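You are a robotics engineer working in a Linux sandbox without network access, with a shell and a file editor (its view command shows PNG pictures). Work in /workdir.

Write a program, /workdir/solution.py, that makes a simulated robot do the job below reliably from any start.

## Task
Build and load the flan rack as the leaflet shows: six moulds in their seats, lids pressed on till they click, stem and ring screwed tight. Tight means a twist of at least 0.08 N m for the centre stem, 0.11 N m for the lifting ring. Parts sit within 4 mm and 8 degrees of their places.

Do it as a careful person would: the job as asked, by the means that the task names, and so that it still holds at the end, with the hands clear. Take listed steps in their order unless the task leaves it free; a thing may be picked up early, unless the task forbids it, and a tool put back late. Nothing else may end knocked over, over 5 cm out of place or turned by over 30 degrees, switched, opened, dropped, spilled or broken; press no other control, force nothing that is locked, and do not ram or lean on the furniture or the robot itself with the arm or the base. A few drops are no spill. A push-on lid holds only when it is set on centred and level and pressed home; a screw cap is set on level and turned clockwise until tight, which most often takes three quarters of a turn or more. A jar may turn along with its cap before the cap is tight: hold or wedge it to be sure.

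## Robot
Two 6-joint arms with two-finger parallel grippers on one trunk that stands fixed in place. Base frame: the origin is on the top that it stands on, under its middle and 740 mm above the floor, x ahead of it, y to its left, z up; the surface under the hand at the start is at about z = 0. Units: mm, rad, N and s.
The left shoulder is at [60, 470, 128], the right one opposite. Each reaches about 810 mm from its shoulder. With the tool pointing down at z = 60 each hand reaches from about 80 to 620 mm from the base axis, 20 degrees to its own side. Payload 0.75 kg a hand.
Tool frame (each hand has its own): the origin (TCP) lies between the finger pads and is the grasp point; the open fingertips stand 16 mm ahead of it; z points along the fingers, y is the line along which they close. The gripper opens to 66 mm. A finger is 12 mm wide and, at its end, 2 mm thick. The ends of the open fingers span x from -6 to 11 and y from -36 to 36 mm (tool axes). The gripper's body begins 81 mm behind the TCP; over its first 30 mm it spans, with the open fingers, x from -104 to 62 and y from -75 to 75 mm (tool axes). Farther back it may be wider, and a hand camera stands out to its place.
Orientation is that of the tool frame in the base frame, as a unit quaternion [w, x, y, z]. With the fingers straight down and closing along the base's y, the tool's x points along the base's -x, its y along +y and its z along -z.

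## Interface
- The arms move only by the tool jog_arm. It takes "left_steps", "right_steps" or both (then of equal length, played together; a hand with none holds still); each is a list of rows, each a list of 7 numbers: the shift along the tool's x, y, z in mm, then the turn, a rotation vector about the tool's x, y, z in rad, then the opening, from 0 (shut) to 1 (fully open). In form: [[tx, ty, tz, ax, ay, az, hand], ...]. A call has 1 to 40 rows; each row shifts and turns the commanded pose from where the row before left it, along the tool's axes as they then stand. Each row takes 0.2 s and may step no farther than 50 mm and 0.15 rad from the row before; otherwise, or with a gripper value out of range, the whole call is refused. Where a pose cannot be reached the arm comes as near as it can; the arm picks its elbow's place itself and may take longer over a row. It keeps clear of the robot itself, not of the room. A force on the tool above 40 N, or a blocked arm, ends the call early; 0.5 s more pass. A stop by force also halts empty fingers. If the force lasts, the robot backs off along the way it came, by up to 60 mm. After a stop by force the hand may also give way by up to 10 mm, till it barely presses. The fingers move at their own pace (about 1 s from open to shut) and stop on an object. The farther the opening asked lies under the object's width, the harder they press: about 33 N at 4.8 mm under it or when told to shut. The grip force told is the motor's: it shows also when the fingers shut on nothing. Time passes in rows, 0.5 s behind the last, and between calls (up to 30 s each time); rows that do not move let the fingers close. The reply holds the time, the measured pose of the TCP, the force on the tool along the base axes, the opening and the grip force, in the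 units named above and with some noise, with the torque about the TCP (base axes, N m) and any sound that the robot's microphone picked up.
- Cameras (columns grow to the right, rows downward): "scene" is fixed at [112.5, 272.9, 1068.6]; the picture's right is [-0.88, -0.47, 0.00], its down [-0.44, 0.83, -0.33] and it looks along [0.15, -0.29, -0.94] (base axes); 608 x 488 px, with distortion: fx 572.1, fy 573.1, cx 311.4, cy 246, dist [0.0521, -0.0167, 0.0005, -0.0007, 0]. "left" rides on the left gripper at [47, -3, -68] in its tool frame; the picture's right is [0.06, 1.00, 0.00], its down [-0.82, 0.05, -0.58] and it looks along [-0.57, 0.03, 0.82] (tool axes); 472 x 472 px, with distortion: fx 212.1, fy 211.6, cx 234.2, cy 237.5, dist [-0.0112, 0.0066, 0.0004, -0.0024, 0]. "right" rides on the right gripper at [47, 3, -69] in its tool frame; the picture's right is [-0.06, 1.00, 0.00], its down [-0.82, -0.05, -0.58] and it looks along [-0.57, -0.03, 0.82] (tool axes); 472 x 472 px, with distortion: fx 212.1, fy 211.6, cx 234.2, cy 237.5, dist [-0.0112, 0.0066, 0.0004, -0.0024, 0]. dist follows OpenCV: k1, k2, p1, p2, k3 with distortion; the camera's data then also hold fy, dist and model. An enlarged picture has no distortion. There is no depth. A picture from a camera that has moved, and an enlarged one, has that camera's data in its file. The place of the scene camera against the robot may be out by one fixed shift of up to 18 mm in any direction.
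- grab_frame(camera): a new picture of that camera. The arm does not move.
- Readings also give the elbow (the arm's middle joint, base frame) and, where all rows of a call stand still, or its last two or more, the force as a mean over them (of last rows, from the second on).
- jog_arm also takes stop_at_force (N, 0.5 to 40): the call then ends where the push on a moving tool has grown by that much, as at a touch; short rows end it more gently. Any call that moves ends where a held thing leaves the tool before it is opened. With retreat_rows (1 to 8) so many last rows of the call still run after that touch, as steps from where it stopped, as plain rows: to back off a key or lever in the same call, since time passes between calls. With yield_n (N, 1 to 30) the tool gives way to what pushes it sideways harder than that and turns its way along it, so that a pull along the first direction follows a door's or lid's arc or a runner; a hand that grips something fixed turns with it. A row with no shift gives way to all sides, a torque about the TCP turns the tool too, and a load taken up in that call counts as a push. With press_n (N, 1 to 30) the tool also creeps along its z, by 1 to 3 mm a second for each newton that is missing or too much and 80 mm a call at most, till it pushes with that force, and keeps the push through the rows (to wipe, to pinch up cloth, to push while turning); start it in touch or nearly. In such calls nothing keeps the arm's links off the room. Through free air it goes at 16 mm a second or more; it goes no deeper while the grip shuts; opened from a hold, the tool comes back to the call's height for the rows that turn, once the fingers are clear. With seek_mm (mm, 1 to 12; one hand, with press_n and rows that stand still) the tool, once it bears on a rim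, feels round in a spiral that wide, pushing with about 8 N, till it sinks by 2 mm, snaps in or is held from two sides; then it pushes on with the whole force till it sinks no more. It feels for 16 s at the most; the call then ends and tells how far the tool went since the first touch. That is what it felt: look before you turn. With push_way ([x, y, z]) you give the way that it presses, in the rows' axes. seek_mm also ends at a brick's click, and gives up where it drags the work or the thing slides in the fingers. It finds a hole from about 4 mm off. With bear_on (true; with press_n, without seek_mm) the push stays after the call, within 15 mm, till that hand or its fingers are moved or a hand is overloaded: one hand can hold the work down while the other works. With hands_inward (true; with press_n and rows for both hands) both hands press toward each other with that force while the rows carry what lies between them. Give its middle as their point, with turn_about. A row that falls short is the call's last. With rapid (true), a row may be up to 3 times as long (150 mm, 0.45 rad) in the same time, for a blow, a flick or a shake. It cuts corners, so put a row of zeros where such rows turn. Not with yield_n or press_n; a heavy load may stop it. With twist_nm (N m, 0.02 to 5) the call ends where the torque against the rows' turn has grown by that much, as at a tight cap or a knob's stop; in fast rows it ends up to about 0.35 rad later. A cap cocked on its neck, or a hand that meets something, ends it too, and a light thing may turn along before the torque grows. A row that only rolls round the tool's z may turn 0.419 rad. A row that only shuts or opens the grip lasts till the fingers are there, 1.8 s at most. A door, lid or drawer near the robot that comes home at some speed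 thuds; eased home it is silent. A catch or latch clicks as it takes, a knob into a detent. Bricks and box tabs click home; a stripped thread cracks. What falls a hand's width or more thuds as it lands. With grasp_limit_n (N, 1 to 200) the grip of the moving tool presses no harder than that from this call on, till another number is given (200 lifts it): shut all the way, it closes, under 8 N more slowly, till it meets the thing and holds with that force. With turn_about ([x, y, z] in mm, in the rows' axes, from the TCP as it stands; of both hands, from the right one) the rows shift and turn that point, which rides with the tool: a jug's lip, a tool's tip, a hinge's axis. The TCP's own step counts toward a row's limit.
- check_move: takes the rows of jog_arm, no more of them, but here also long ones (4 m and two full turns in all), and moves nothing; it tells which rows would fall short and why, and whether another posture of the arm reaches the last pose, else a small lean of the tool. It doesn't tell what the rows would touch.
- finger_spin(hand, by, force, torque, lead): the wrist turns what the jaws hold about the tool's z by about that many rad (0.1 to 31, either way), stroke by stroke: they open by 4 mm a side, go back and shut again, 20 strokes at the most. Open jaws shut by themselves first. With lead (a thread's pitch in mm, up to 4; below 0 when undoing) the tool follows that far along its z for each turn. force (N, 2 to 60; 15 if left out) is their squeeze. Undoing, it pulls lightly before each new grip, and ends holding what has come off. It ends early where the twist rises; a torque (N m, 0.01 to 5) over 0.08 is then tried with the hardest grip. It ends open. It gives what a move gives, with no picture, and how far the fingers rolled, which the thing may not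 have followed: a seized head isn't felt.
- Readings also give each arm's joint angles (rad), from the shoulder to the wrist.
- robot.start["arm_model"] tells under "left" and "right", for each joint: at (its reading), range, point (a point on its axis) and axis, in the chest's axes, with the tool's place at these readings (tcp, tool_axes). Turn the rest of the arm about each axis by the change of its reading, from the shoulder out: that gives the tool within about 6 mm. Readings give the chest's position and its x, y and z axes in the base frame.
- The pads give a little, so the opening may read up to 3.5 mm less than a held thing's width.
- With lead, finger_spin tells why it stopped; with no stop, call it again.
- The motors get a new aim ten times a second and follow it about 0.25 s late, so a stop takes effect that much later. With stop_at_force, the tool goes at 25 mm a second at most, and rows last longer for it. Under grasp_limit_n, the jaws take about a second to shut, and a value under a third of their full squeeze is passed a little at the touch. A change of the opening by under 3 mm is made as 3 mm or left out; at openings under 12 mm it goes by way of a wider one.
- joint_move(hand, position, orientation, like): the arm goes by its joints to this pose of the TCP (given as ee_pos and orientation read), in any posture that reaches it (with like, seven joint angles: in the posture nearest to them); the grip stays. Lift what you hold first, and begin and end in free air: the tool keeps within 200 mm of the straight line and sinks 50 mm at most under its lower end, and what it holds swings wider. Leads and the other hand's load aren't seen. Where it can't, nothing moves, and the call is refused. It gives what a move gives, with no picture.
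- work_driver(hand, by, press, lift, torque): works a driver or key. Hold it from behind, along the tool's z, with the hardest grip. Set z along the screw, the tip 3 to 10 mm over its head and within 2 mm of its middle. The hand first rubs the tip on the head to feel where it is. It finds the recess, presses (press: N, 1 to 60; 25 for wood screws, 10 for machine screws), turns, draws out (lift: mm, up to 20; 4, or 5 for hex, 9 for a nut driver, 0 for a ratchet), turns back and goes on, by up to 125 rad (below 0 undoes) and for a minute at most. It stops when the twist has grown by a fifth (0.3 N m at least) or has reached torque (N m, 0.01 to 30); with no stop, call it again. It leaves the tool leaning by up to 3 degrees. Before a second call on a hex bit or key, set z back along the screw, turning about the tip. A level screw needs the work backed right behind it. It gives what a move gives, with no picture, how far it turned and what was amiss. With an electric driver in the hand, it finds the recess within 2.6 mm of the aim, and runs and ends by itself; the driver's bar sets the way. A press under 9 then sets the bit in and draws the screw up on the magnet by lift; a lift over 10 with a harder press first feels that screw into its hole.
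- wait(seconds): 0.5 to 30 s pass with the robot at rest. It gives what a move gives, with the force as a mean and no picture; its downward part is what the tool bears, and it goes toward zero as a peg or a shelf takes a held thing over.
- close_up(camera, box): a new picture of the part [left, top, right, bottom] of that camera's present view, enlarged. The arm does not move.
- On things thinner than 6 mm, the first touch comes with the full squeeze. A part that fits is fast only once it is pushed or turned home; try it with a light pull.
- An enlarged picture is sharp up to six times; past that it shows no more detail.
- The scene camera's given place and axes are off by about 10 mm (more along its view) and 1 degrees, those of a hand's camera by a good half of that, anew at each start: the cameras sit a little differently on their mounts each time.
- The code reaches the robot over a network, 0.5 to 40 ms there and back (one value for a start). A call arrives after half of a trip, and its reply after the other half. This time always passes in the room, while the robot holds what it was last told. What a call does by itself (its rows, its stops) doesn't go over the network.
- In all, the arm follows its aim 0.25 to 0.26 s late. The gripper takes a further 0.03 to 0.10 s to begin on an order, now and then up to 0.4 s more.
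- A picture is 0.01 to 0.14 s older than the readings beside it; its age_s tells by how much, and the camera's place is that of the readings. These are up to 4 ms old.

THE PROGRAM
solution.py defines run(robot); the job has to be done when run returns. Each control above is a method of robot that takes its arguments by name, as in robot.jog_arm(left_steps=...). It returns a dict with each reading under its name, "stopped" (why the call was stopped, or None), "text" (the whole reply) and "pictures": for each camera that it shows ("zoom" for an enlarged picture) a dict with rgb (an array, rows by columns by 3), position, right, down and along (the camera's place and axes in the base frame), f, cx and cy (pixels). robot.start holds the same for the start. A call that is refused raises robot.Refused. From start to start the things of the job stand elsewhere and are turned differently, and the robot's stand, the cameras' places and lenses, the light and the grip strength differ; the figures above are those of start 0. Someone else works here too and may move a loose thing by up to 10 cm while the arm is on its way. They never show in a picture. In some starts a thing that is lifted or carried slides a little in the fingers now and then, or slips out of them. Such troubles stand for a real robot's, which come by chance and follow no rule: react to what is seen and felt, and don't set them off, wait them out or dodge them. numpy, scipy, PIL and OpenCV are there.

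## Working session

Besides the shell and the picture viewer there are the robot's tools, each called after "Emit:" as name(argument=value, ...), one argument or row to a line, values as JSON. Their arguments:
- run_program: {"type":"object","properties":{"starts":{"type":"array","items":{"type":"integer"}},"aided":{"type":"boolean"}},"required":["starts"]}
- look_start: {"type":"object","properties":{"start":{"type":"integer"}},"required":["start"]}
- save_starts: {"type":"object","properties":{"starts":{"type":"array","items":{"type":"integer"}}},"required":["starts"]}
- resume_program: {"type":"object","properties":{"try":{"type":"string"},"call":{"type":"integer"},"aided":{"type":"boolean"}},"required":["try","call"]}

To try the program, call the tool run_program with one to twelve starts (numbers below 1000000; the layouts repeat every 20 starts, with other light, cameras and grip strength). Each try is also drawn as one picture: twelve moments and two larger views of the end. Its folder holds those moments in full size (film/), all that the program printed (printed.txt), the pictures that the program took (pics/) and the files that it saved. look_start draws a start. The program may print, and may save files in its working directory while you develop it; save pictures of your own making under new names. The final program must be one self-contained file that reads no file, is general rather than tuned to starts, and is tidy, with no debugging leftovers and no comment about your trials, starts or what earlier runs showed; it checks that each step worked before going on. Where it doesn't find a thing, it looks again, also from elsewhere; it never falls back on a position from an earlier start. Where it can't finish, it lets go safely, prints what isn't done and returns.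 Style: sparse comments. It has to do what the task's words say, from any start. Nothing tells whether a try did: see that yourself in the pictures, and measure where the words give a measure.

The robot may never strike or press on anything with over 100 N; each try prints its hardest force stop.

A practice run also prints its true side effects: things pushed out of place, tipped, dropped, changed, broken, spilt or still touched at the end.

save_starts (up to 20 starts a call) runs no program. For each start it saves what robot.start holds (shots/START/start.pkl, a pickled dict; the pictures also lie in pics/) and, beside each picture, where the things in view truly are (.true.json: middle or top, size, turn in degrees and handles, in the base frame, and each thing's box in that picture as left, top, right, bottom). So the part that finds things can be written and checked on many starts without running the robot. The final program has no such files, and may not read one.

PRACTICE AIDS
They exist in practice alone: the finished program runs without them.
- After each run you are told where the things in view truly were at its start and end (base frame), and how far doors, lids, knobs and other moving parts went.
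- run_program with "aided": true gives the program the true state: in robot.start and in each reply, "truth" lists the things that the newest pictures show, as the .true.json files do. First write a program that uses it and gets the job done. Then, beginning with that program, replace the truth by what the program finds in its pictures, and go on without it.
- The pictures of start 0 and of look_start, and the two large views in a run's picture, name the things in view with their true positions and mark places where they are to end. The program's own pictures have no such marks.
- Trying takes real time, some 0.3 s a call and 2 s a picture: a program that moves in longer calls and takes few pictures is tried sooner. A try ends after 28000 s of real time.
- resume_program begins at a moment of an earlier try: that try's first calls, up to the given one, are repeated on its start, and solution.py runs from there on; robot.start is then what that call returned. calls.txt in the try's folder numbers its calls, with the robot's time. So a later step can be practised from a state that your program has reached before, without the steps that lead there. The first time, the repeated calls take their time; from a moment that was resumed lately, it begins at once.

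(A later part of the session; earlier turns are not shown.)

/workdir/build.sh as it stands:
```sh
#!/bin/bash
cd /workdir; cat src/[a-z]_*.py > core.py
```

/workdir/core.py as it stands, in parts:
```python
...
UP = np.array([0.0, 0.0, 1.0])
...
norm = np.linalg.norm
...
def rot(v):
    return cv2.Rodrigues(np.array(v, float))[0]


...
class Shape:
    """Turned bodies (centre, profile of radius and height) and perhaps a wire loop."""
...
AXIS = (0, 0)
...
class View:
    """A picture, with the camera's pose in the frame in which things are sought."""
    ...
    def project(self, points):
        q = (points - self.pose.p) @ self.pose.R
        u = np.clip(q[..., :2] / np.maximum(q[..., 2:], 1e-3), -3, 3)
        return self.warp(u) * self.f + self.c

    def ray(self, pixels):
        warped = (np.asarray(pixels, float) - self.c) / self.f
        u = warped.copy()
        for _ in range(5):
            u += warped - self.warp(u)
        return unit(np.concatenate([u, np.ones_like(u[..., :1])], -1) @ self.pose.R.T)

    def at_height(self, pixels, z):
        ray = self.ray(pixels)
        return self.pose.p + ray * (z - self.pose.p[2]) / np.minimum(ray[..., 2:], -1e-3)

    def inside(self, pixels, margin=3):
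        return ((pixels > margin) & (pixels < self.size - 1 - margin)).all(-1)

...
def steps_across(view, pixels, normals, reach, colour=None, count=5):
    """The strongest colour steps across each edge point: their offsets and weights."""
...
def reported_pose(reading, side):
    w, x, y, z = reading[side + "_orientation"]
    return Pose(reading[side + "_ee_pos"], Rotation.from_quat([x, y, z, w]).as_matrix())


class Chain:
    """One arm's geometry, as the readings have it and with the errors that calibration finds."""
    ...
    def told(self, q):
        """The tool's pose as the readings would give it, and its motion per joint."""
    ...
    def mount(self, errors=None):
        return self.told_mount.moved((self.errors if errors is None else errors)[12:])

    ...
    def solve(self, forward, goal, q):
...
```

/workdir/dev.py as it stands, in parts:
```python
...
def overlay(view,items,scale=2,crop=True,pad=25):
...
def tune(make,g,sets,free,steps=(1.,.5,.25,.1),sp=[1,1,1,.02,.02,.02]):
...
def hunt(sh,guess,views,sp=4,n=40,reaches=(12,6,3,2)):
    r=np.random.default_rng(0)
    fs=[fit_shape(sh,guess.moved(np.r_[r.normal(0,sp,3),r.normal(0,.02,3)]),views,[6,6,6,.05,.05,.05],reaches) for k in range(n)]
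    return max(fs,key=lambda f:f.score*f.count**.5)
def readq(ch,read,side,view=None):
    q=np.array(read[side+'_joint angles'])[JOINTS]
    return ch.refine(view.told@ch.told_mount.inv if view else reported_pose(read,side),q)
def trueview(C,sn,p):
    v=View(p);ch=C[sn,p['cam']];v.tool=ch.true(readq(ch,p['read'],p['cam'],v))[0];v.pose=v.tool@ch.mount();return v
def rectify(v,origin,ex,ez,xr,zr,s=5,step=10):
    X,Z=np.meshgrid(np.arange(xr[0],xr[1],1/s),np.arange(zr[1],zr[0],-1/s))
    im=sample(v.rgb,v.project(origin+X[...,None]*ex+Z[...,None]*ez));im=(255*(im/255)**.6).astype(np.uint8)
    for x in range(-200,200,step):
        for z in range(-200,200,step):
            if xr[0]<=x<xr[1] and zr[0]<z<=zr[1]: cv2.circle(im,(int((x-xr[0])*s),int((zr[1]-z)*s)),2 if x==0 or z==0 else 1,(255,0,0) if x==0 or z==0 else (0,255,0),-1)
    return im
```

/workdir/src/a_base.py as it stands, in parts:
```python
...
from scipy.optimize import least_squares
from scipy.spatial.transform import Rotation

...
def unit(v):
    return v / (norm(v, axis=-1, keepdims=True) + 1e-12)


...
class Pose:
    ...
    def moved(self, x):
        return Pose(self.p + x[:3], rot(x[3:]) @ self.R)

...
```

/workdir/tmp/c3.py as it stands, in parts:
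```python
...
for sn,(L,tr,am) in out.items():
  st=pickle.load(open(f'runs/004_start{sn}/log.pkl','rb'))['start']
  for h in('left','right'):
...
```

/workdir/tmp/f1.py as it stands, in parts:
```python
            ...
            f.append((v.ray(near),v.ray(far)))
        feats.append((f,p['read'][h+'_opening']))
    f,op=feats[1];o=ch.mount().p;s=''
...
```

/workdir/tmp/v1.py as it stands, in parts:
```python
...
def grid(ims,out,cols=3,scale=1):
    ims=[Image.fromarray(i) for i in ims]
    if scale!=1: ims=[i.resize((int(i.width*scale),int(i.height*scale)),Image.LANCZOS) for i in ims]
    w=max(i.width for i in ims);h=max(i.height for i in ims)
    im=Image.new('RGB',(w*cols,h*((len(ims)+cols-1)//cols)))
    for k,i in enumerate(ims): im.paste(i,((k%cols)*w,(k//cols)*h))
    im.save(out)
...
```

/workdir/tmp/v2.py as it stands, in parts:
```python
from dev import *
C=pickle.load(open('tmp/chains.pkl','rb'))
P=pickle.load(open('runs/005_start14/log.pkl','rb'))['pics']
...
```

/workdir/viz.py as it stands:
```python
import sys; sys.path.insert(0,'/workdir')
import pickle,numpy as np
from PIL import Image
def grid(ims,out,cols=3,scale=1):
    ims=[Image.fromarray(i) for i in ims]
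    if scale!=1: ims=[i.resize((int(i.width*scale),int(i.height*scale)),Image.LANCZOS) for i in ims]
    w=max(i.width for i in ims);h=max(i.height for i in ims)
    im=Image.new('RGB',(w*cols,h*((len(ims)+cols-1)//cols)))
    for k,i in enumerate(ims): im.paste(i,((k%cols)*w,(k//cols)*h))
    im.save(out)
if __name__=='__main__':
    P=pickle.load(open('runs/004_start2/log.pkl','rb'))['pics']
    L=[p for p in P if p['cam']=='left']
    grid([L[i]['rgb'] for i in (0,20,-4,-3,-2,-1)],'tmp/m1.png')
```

View /workdir/tmp/m1.png

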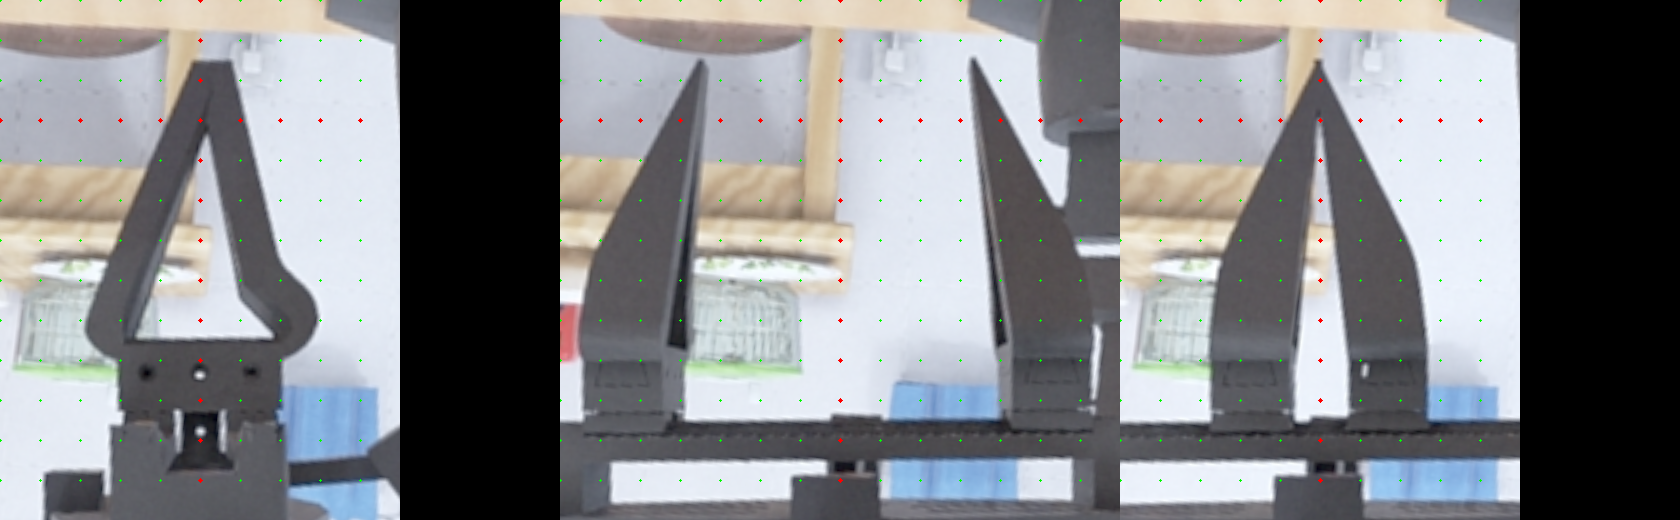

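```bash
cd /workdir; cat >> src/b_shape.py <<'E'


class Fingers:
    """The two fingers at a given opening, in the tool's frame."""
    radius, height = 30, 0
    corners = np.array([(-1.0, 0, 15), (7.8, 0, 15), (7.8, 1, 15), (-1.0, 1, 15), (-26, 6, -52), (19, 22, -37),
                        (-26, 25, -52), (27, 6, -50), (27, 25, -50), (-19, 22, -32)], float)

    def __init__(self, opening):
        self.sides = [(self.corners + [0, opening / 2, 0]) * [1, sign, 1] for sign in (-1, 1)]
        self.faces = [ConvexHull(side).equations for side in self.sides]

    @staticmethod
    def colour(c):
        return c.max(-1) < 110

    def hides(self, points, eye):
        hit = np.zeros(len(points), bool)
        for faces in self.faces:
            outside = points @ faces[:, :3].T + faces[:, 3] - 0.7
            rate = (eye - points) @ faces[:, :3].T + 1e-9
            t = -outside / rate
            hit |= np.where(rate < 0, t, 0).max(1).clip(0) < np.where(rate > 0, t, 1).min(1)
        return hit

    def edges(self, eye, pitch):
        found = []
        for side in self.sides:
            for a, b, end, count in ((0, 1, 1, 12), (0, 4, 0.35, 24), (2, 5, 0.4, 24)):
                s = np.linspace(0.1, 0.9, count)[:, None] * end
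                found.append((side[a] + s * (side[b] - side[a]), unit(side[b] - side[a]) + 0 * s))
        return tuple(np.vstack(part) for part in zip(*found))
E
sed -i 's/^from scipy.spatial.transform import Rotation/from scipy.spatial import ConvexHull\nfrom scipy.spatial.transform import Rotation/' src/a_base.py; ./build.sh
cat > tmp/f2.py <<'E'
from dev import *
C=pickle.load(open('tmp/chains.pkl','rb'))
S=[]
for sn in (2,0,5,14):
  P=pickle.load(open(f'runs/004_start{sn}/log.pkl','rb'))['pics']
  for h in('left','right'):
    ch=C[sn,h];S.append((ch,[(View(p,ch.mount()),p['read'][h+'_opening']) for t in('z','partz') for p in [p for p in P if p['cam']==h and p['tag']==t][:1]]))
K0=Fingers.corners.copy()
def setk(x):
    K=K0.copy();K[[0,3],0]+=x[0];K[[1,2],0]+=x[1];K[:4,2]+=x[2];K[[0,1],1]+=x[3];K[[2,3],1]+=x[4];K[4,0]+=x[5];K[4,1]+=x[6];K[5,0]+=x[7];K[5,1]+=x[8];Fingers.corners=K
x=np.zeros(9+6*len(S))
for reach in (20,12,6,3,2):
    setk(x);T=[]
    for i,(ch,vs) in enumerate(S):
        pose=Pose().moved(x[9+6*i:15+6*i]*[1,1,1,.001,.001,.001])
        for v,op in vs:
            F=Fingers(op);pts,tg=F.edges(0,0);px=v.project(pose(pts));n=unit(v.project(pose(pts+.01*tg))-px)[:,::-1]*[1,-1]
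            o,w=steps_across(v,px,n,reach,None,1);T.append((i,v,op,px+o*n,n,w[:,0]*v.inside(px)))
    def res(x):
        setk(x);r=[]
        for i,v,op,E,n,w in T:
            F=Fingers.__new__(Fingers);F.sides=[(Fingers.corners+[0,op/2,0])*[1,s,1] for s in(-1,1)]
            r.append(w*((v.project(Pose().moved(x[9+6*i:15+6*i]*[1,1,1,.001,.001,.001])(F.edges(0,0)[0]))-E)*n).sum(1))
        return np.r_[np.concatenate(r),x[:9]/3,x[9:]/np.tile([.3,.5,.5,1,1,8],len(S))]
    s=least_squares(res,x,loss='cauchy',f_scale=max(1,reach/5),max_nfev=12);x=s.x;print(reach,np.median(abs(s.fun)),x[:9])
setk(x);print(Fingers.corners[:6]);print(x[9:].reshape(-1,6))
ims=[]
for i in (0,5):
    for v,op in S[i][1]: ims.append(overlay(v,[(Fingers(op),Pose().moved(x[9+6*i:15+6*i]*[1,1,1,.001,.001,.001]))],1,False))
grid(ims,'tmp/m1.png',4,.8)
E
time python3 -m tmp.f2
```

```text
20 0.2124881143680918 [-0.07  0.85 -0.14 -0.19  1.05  1.58  0.42  0.62  1.87]
12 0.2146999256733331 [-0.15  0.79 -0.12 -0.19  1.05  1.52  0.4   0.52  2.15]
6 0.20734525155796057 [-0.34  0.61 -0.09 -0.19  1.03  1.36  0.4   0.34  2.13]
3 0.2024379903808218 [-0.38  0.57 -0.1  -0.19  1.02  1.31  0.4   0.28  2.15]
2 0.20305363297266465 [-0.38  0.57 -0.1  -0.19  1.01  1.32  0.4   0.27  2.19]
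[[ -1.38  -0.19  14.9 ]
 [  8.37  -0.19  14.9 ]
 [  8.37   2.01  14.9 ]
 [ -1.38   2.01  14.9 ]
 [-24.68   6.4  -52.  ]
 [ 19.27  24.19 -37.  ]]
[[-0.27  0.14 -1.19  4.45  0.05 -1.27]
 [ 0.65  1.15  0.3   0.15  0.12 -0.6 ]
 [ 1.2  -0.25 -0.26 -0.13 -0.   -0.2 ]
 [-0.06  0.87  0.1   0.59 -0.21 -9.7 ]
 [ 1.46  0.58 -0.26  0.34 -0.03 -1.88]
 [ 0.45  0.13  0.71  4.71 -0.04  0.18]
 [-0.32 -0.05  0.41  0.41  0.12 -1.5 ]
 [-0.01  1.38 -0.26  0.27 -0.03  5.17]]
real	0m6.000s
user	0m9.201s
sys	0m0.196s
```

View /workdir/tmp/m1.png

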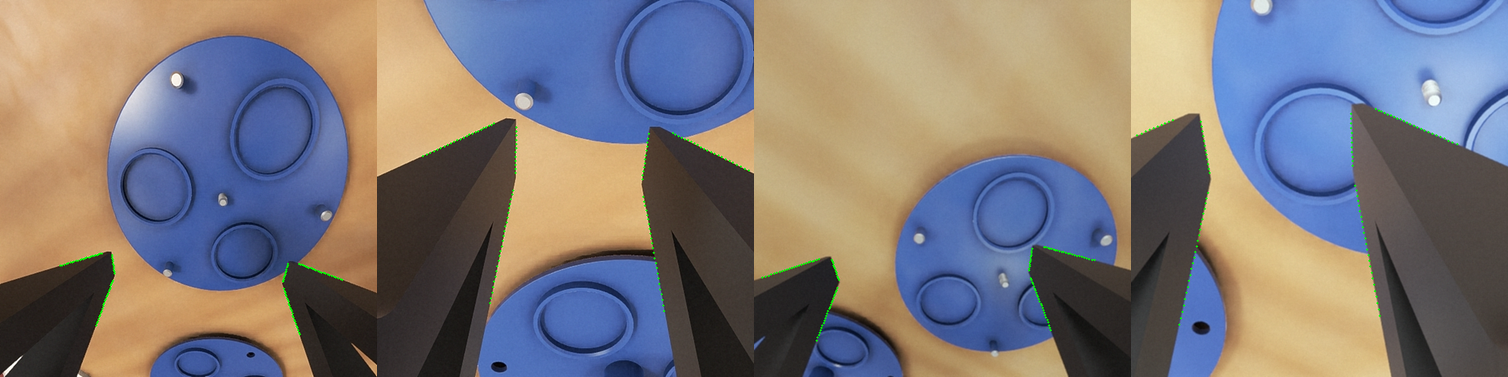

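```bash
cd /workdir; python3 - <<'E'
s=open('src/b_shape.py').read()
a=s.index('    corners = np.array([(-1.0');b=s.index('    def __init__(self, opening)')
s=s[:a]+'''    corners = np.array([(-1.4, -0.2, 14.9), (8.4, -0.2, 14.9), (8.4, 2, 14.9), (-1.4, 2, 14.9), (-24.7, 6.4, -52),
                        (19.3, 24.2, -37), (-25, 25, -52), (27, 6.4, -50), (27, 25, -50), (-18, 24, -35)])

'''+s[b:]
open('src/b_shape.py','w').write(s)
E
./build.sh; cat > tmp/v2.py <<'E'
from dev import *
C=pickle.load(open('tmp/chains.pkl','rb'))
P=pickle.load(open('runs/005_start14/log.pkl','rb'))['pics']
V={i:trueview(C,14,P[i]) for i in range(30)}
grid([P[i]['rgb'] for i in (7,8,10,16,18,12)],'tmp/m1.png')
for i in (6,15,17):print(V[i].pose.p)
E
python3 -m tmp.v2
```

```text
[ 333.23 -294.5   102.12]
[ 203.58 -266.98  118.37]
[ 238.7  -219.91  168.98]
```

View /workdir/tmp/m1.png

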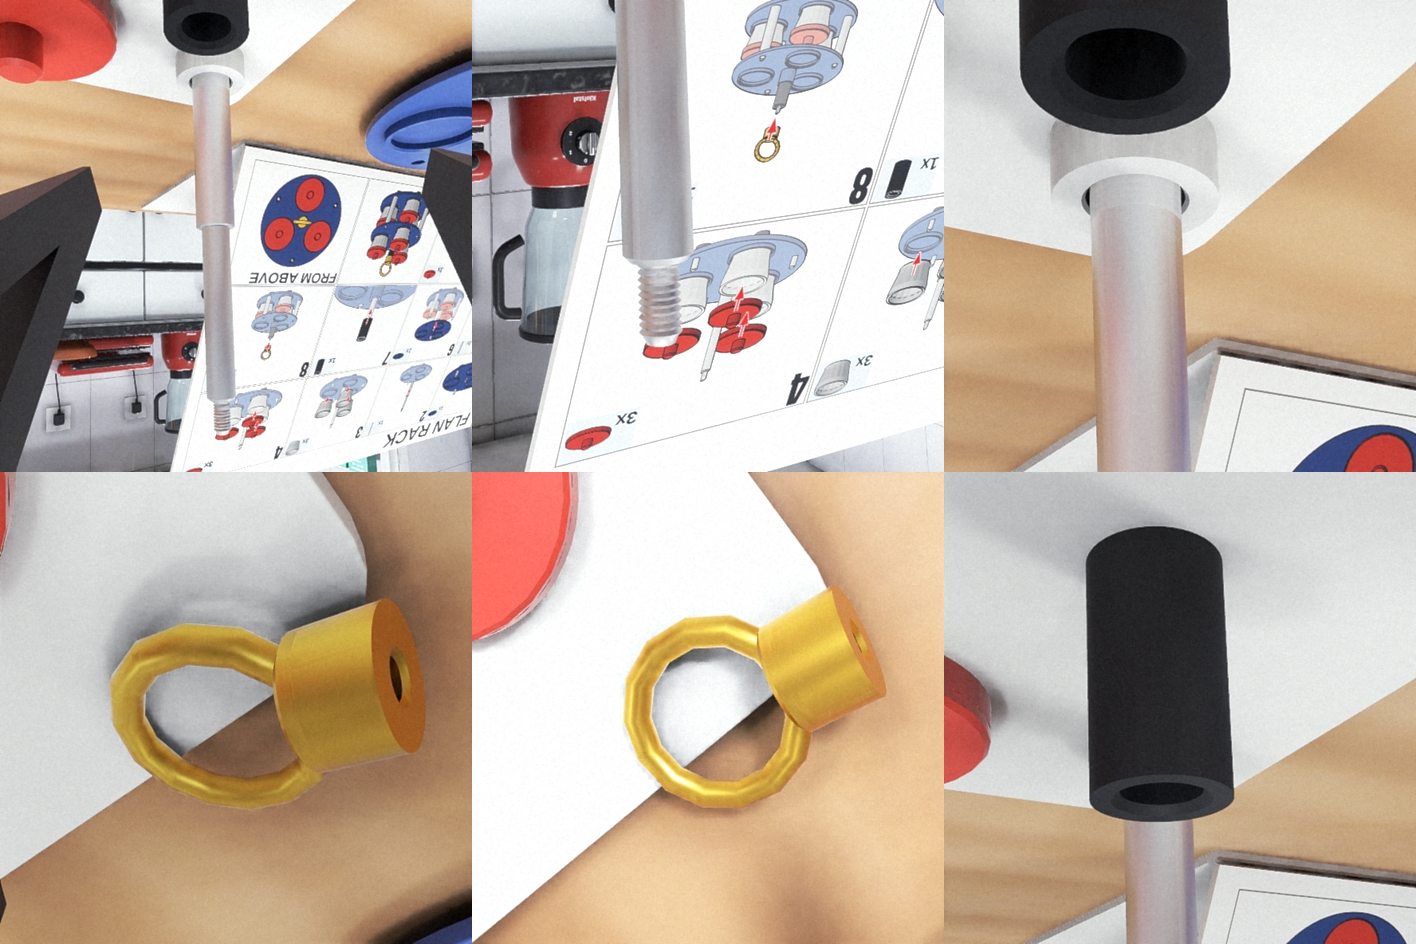

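```bash
cd /workdir; cat > tmp/g3.py <<'E'
from dev import *
C=pickle.load(open('tmp/chains.pkl','rb'))
P=pickle.load(open('runs/005_start14/log.pkl','rb'))['pics']
V={i:trueview(C,14,P[i]) for i in range(30)}
def tri(obs):
    A=sum(np.eye(3)-np.outer(d,d) for o,d in obs);b=sum((np.eye(3)-np.outer(d,d))@o for o,d in obs);return np.linalg.solve(A,b)
ob=lambda i,px:(V[i].pose.p,V[i].ray(px))
print('holder top',V[10].at_height([192,190],22), V[10].at_height([108,183],22),V[10].at_height([276,195],22))
for i in (0,3,11,13,15,17): print(i,V[i].project(np.array([[466,-228,22.],[466,-228,140.]])))
# ring
a=tri([ob(16,[400,206]),ob(18,[386,165])]);b=tri([ob(16,[112,218]),ob(18,[160,270])]);print(a,b,norm(a-b))
def mk(g):return Shape('ring',[(AXIS,[(g['h'],0),(g['r'],0),(g['r'],g['H']),(0,g['H'])])],loop=(g['c'],g['B'],g['s']))
g=dict(h=4,r=10,H=16,c=29,B=15.5,s=2.5)
z=unit(b-a);x=unit(np.cross(UP,z));R=np.c_[x,np.cross(z,x),z]
f=hunt(mk(g),Pose(a,R),[V[16],V[18]],2,20,(20,10,6,3,2));print(f.score)
sets=[[[V[16],V[18]],f.pose]]
g=tune(mk,g,sets,list(g),steps=(.5,.25,.25,.1));print(sets[0][1].p,sets[0][1].R)
ims=[overlay(V[i],[(mk(g),sets[0][1])],1,False) for i in (16,18)]
grid(ims+[V[i].rgb.astype(np.uint8) for i in (3,11,15,17)],'tmp/m1.png',3,.9)
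E
python3 -m tmp.g3
```

```text
holder top [ 467.14 -227.68   22.  ] [ 470.52 -239.17   22.  ] [ 463.12 -216.04   22.  ]
0 [[-250.19  204.18]
 [-311.45  436.08]]
3 [[-123.71  167.01]
 [-212.58  541.15]]
11 [[226.09 215.33]
 [230.11 360.93]]
13 [[250.13 260.91]
 [253.33 333.21]]
15 [[ 58.4  262.08]
 [-18.01 411.79]]
17 [[  48.29  312.12]
 [-227.32  532.34]]
[ 231.64 -197.47   22.48] [ 285.55 -207.72   -8.82] 63.17317648263466
0.2705489937509337
0.329 {'h': 4.0, 'r': 10.5, 'H': 16.0, 'c': 28.5, 'B': 15.0, 's': 2.0}
0.347 {'h': 4.0, 'r': 10.5, 'H': 16.0, 'c': 28.25, 'B': 14.75, 's': 2.0}
0.368 {'h': 4.0, 'r': 10.75, 'H': 16.0, 'c': 28.5, 'B': 14.25, 's': 2.0}
0.42 {'h': 4.2, 'r': 10.95, 'H': 15.8, 'c': 28.3, 'B': 14.15, 's': 2.0}
[ 231.83 -196.5    20.87] [[ 0.13  0.25  0.96]
 [ 0.98  0.1  -0.16]
 [-0.13  0.96 -0.23]]
```

View /workdir/tmp/m1.png

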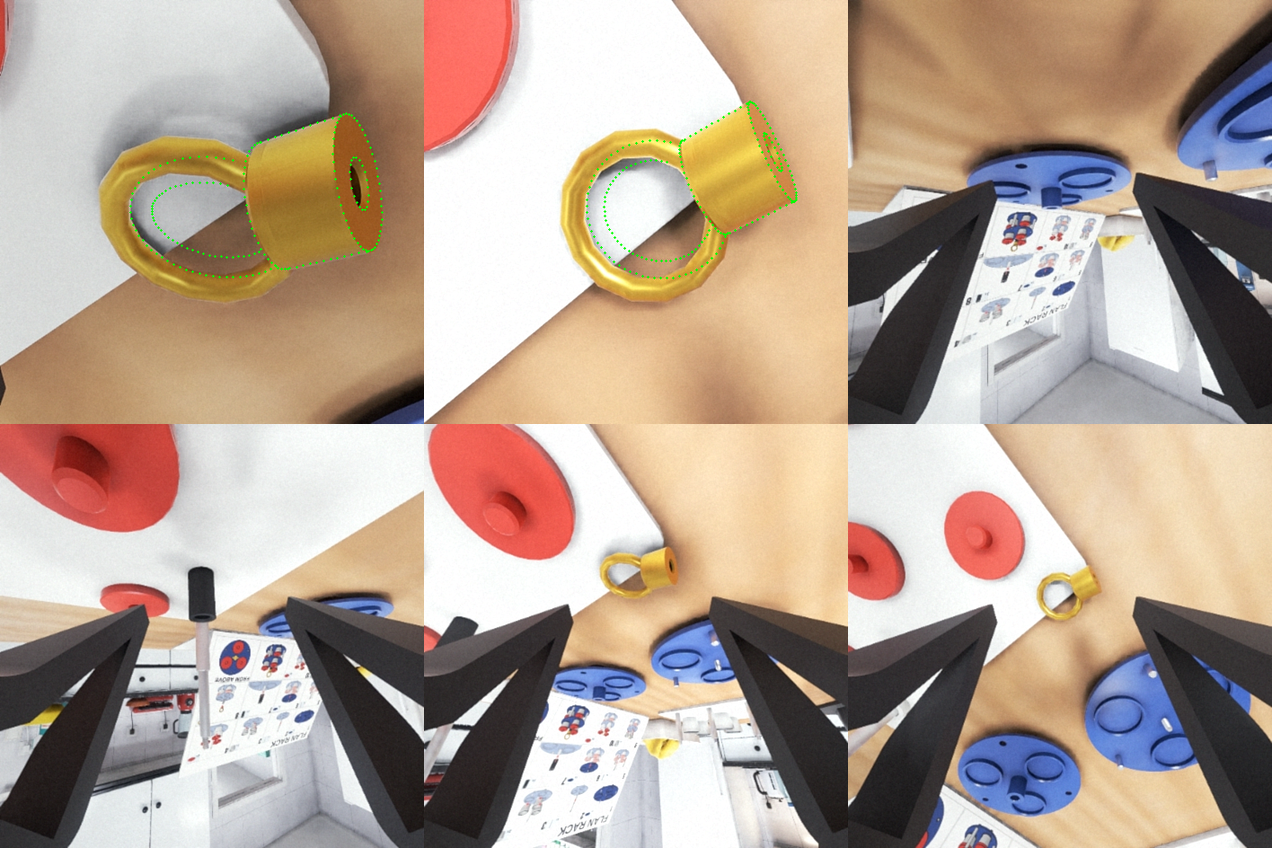

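```bash
cd /workdir; cat > tmp/g3.py <<'E'
from dev import *
C=pickle.load(open('tmp/chains.pkl','rb'))
P=pickle.load(open('runs/005_start14/log.pkl','rb'))['pics']
V={i:trueview(C,14,P[i]) for i in range(30)}
def mk(g):return Shape('ring',[(AXIS,[(g['h'],0),(g['r'],0),(g['r'],g['H']),(0,g['H'])])],loop=(g['c'],g['B'],g['s']))
g=dict(h=4,r=11,H=16,c=30,B=18,s=3)
R=Rotation.from_matrix([[.13,.25,.96],[.98,.1,-.16],[-.13,.96,-.23]]).as_matrix()
f=hunt(mk(g),Pose([231.8,-196.5,20.9],R),[V[16],V[18]],1,20,(10,6,3,2));print(f.score)
sets=[[[V[16],V[18]],f.pose]]
g=tune(mk,g,sets,list(g),steps=(.5,.25,.25,.1));print(sets[0][1].p,sets[0][1].R)
ims=[overlay(V[i],[(mk(g),sets[0][1])],1,False) for i in (16,18)]
def mk(g):return Shape('stem',[(AXIS,[(g['r'],16),(g['r'],g['a']),(g['u'],g['a']),(g['u'],g['b']),(g['t'],g['b']),(g['t'],g['c']),(0,g['c'])])])
v=V[6];o=np.array([467.1,-227.7,0]);d=unit((o-v.pose.p)*[1,1,0]);ex=np.cross(d,UP)
ims.append(rectify(V[7],o,ex,UP,(-25,25),(0,160),2.9))
ims.append(rectify(V[8],o,ex,UP,(-15,15),(105,160),8,5))
ims.append(rectify(V[9],o,ex,UP,(-15,15),(50,105),8,5))
ims.append(rectify(V[10],o,ex,UP,(-20,20),(0,55),8,5))
grid(ims,'tmp/m1.png',3,1)
E
python3 -m tmp.g3
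```

```text
0.4022573584620539
0.411 {'h': 4.5, 'r': 11.0, 'H': 15.0, 'c': 30.0, 'B': 18.0, 's': 3.0}
0.427 {'h': 4.25, 'r': 11.0, 'H': 15.25, 'c': 30.0, 'B': 18.0, 's': 2.75}
0.432 {'h': 4.25, 'r': 11.0, 'H': 15.25, 'c': 30.25, 'B': 17.75, 's': 2.75}
0.46 {'h': 4.25, 'r': 11.1, 'H': 15.15, 'c': 30.45, 'B': 17.65, 's': 2.85}
[ 231.83 -196.51   21.05] [[ 0.16  0.22  0.96]
 [ 0.99 -0.01 -0.16]
 [-0.03  0.97 -0.22]]
```

View /workdir/tmp/m1.png

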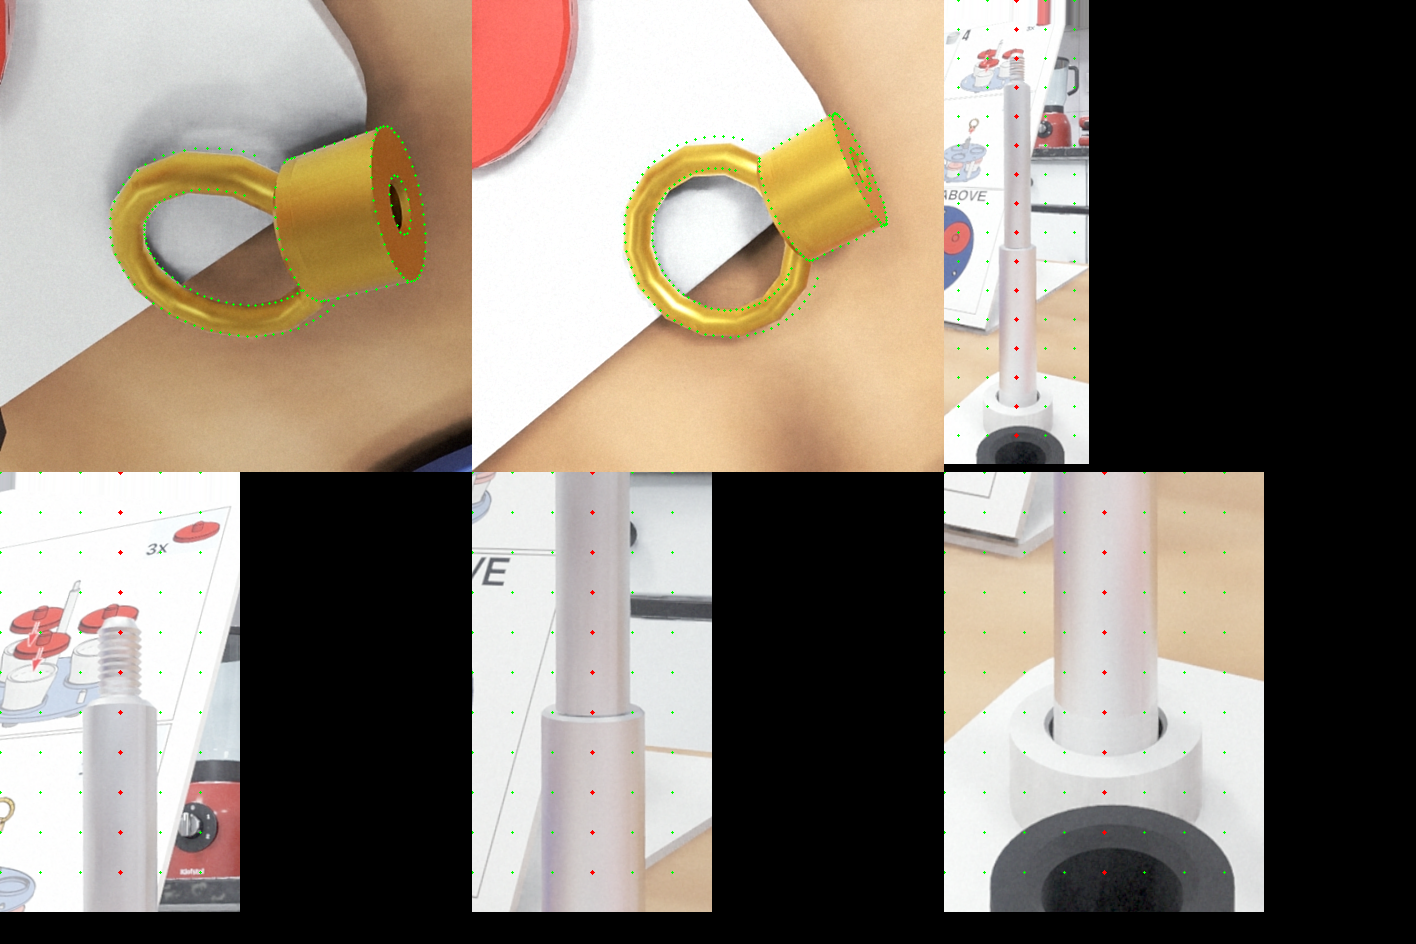

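```bash
cd /workdir; sed -n 1,60p runs/003_start0/solution.py; cat > tmp/d1.py <<'E'
from dev import *
D=pickle.load(open('runs/004_start0/log.pkl','rb'))
print(D['log'][3][2]['text'])
for sn in (0,2,5,14):
  D=pickle.load(open(f'runs/004_start{sn}/log.pkl','rb'))
  for h in('left','right'):
    ch=Chain(D['start'],h);aim=reported_pose(D['start'],h);X=[];Y=[];Q=[]
    for name,a,r in D['log']:
        if h+'_steps' not in a: continue
        for row in a[h+'_steps']: aim=aim@Pose(row[:3],rot(row[3:6]))
        q=readq(ch,r,h);qc=ch.solve(ch.told,aim,q)
        if qc is None or q[2]<.4: continue
        J=ch.told(q)[1];f=r.get(h+'_mean force',r[h+'_ft_force']);tau=J.T@np.r_[np.array(f)/1000,r[h+'_wrist_torque']]
        X.append(tau);Y.append((qc-q)*1e3);Q.append(q)
    X,Y=np.array(X),np.array(Y);s=''
    for j in range(6):
        A=np.c_[X[:,j],np.ones(len(X))];c=np.linalg.lstsq(A,Y[:,j],rcond=None)[0];s+=f' [{c[0]:.1f} {c[1]:.1f} sd{np.std(Y[:,j]):.1f}>{np.std(Y[:,j]-A@c):.1f}]'
    print(sn,h,len(X),s)
E
python3 -m tmp.d1
```

```text
import numpy as np, time, os, pickle
def run(robot):
    print(os.getcwd(), os.path.exists('/workdir/mont.py'), os.cpu_count(), time.time())
    log=[]
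    def jog(rows,**k):
        t=time.time()
        r=robot.jog_arm(right_steps=rows,**k)
        log.append((rows,k,{a:b for a,b in r.items() if a!='pictures'}))
        print('%.2f'%(time.time()-t),r['t'],np.sum(rows,0)[:6],r['right_ee_pos'],r['right_orientation'],r['right_ft_force'],r['right_joint angles'],r['stopped'],list(r.get('pictures',{})))
        return r
    Z=[0,0,0,0,0,0,1]
    print(robot.start['right_ee_pos'],robot.start['right_orientation'],robot.start['right_joint angles'])
    for i in range(3): r=jog([Z])
    print(r['text'])
    for ax in range(3):
        for s in (1,-1,-1,1):
            for i in range(5):
                row=list(Z); row[ax]=2*s
                jog([row])
    for ax in range(3,6):
        for s in (1,-1,-1,1):
            for i in range(3):
                row=list(Z); row[ax]=0.02*s
                jog([row])
    for ax in range(3):
        for s in (1,-1):
            row=list(Z); row[ax]=20*s
            jog([row]*4)
            jog([Z])
    t=time.time(); robot.grab_frame(camera='right'); print('pic',time.time()-t)
    t=time.time(); r=robot.close_up(camera='right',box=[150,150,300,300]); print('pic',time.time()-t,r['pictures']['zoom']['rgb'].shape,r['text'])
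    t=time.time(); r=robot.wait(seconds=10); print('wait',time.time()-t,r['text'])
    print(robot.check_move(right_steps=[[-400,0,0,0,0,0,1]]))
    pickle.dump((robot.start['arm_model'],{a:b for a,b in robot.start.items() if a!='pictures'},log),open('log.pkl','wb'))
    print(time.time())
t: 8.0
left_ee_pos: [283.3, 91.4, 132.7]
left_orientation: [-0.027, 0.228, 0.971, 0.07]
left_ft_force: [-2.8, 6.6, -2.1]
left_mean force: [-3.16, 6.43, -1.61]
left_wrist_torque: [-0.02, 0.0, -0.1]
left_opening: 66.0
left_gripper_force: 0.0
left_joint angles: [1.061, 0.398, 0.0, 1.344, -0.052, 1.539, 0.606]
left_elbow: [142.9, 319.9, 381.1]
right_ee_pos: [249.6, -356.5, 240.2]
right_orientation: [0.001, -0.002, 1.0, 0.001]
right_ft_force: [2.0, 2.8, 1.1]
right_mean force: [1.68, 2.39, 1.39]
right_wrist_torque: [0.02, -0.05, -0.05]
right_opening: 66.0
right_gripper_force: 0.1
right_joint angles: [0.539, -0.457, 0.0, 1.974, 0.0, 1.623, 0.536]
right_elbow: [-8.0, -511.0, 423.9]
left joints allow a turn about the tool's z of: [3.665, -2.443]
chest position: [0.1, -0.0, 127.9]
chest axes: [[1.0, 0.0, 0.0], [0.0, 1.0, 0.0], [0.0, 0.0, 1.0]]
0 left 43  [-13.8 -0.4 sd4.4>3.7] [6.3 -4.9 sd10.2>9.3] [-4.1 -3.0 sd9.3>4.8] [-7.0 1.4 sd3.1>3.0] [0.8 1.2 sd4.0>3.8] [-67.4 2.4 sd6.2>4.3]
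0 right 42  [-10.5 -1.0 sd7.7>7.4] [6.7 -5.3 sd11.2>10.2] [-2.7 -15.1 sd15.7>14.8] [-2.8 -0.8 sd6.2>6.2] [-0.4 15.8 sd13.0>13.0] [-61.2 18.5 sd15.2>14.7]
2 left 43  [-20.0 -2.7 sd4.2>3.0] [4.8 -3.8 sd9.8>9.5] [-3.4 -1.9 sd7.0>4.2] [-3.5 3.8 sd3.8>3.8] [0.4 0.9 sd3.5>3.5] [-56.6 -6.1 sd5.3>3.6]
2 right 42  [-8.6 0.6 sd5.6>5.5] [6.6 -3.0 sd12.0>10.8] [-4.2 -17.1 sd15.9>13.5] [-12.2 -2.0 sd6.7>6.6] [0.4 16.1 sd11.5>11.5] [-103.9 20.0 sd15.3>14.5]
5 left 43  [-17.8 -2.1 sd4.8>3.7] [2.6 -4.2 sd8.0>7.9] [-3.9 -3.3 sd8.1>4.1] [3.1 5.8 sd3.4>3.4] [0.5 1.9 sd3.5>3.4] [-79.9 -4.7 sd5.6>4.0]
5 right 42  [-5.0 -1.6 sd7.5>7.4] [5.0 1.3 sd12.4>11.8] [-3.1 -20.1 sd16.8>15.5] [-19.4 2.2 sd5.0>4.7] [0.2 18.5 sd13.6>13.6] [-76.6 14.1 sd13.1>12.0]
14 left 42  [-17.9 3.8 sd8.7>7.9] [10.2 10.7 sd15.3>14.1] [-1.4 -37.1 sd27.6>27.5] [1.9 2.7 sd5.7>5.7] [-2.2 27.2 sd21.1>20.9] [-84.0 13.0 sd13.5>12.3]
14 right 43  [-12.2 -0.3 sd4.1>3.5] [4.8 -8.5 sd9.5>9.2] [-3.1 1.1 sd9.0>7.3] [-14.6 4.7 sd3.6>3.3] [0.3 -0.7 sd4.5>4.5] [-63.2 -2.4 sd5.8>3.6]
```

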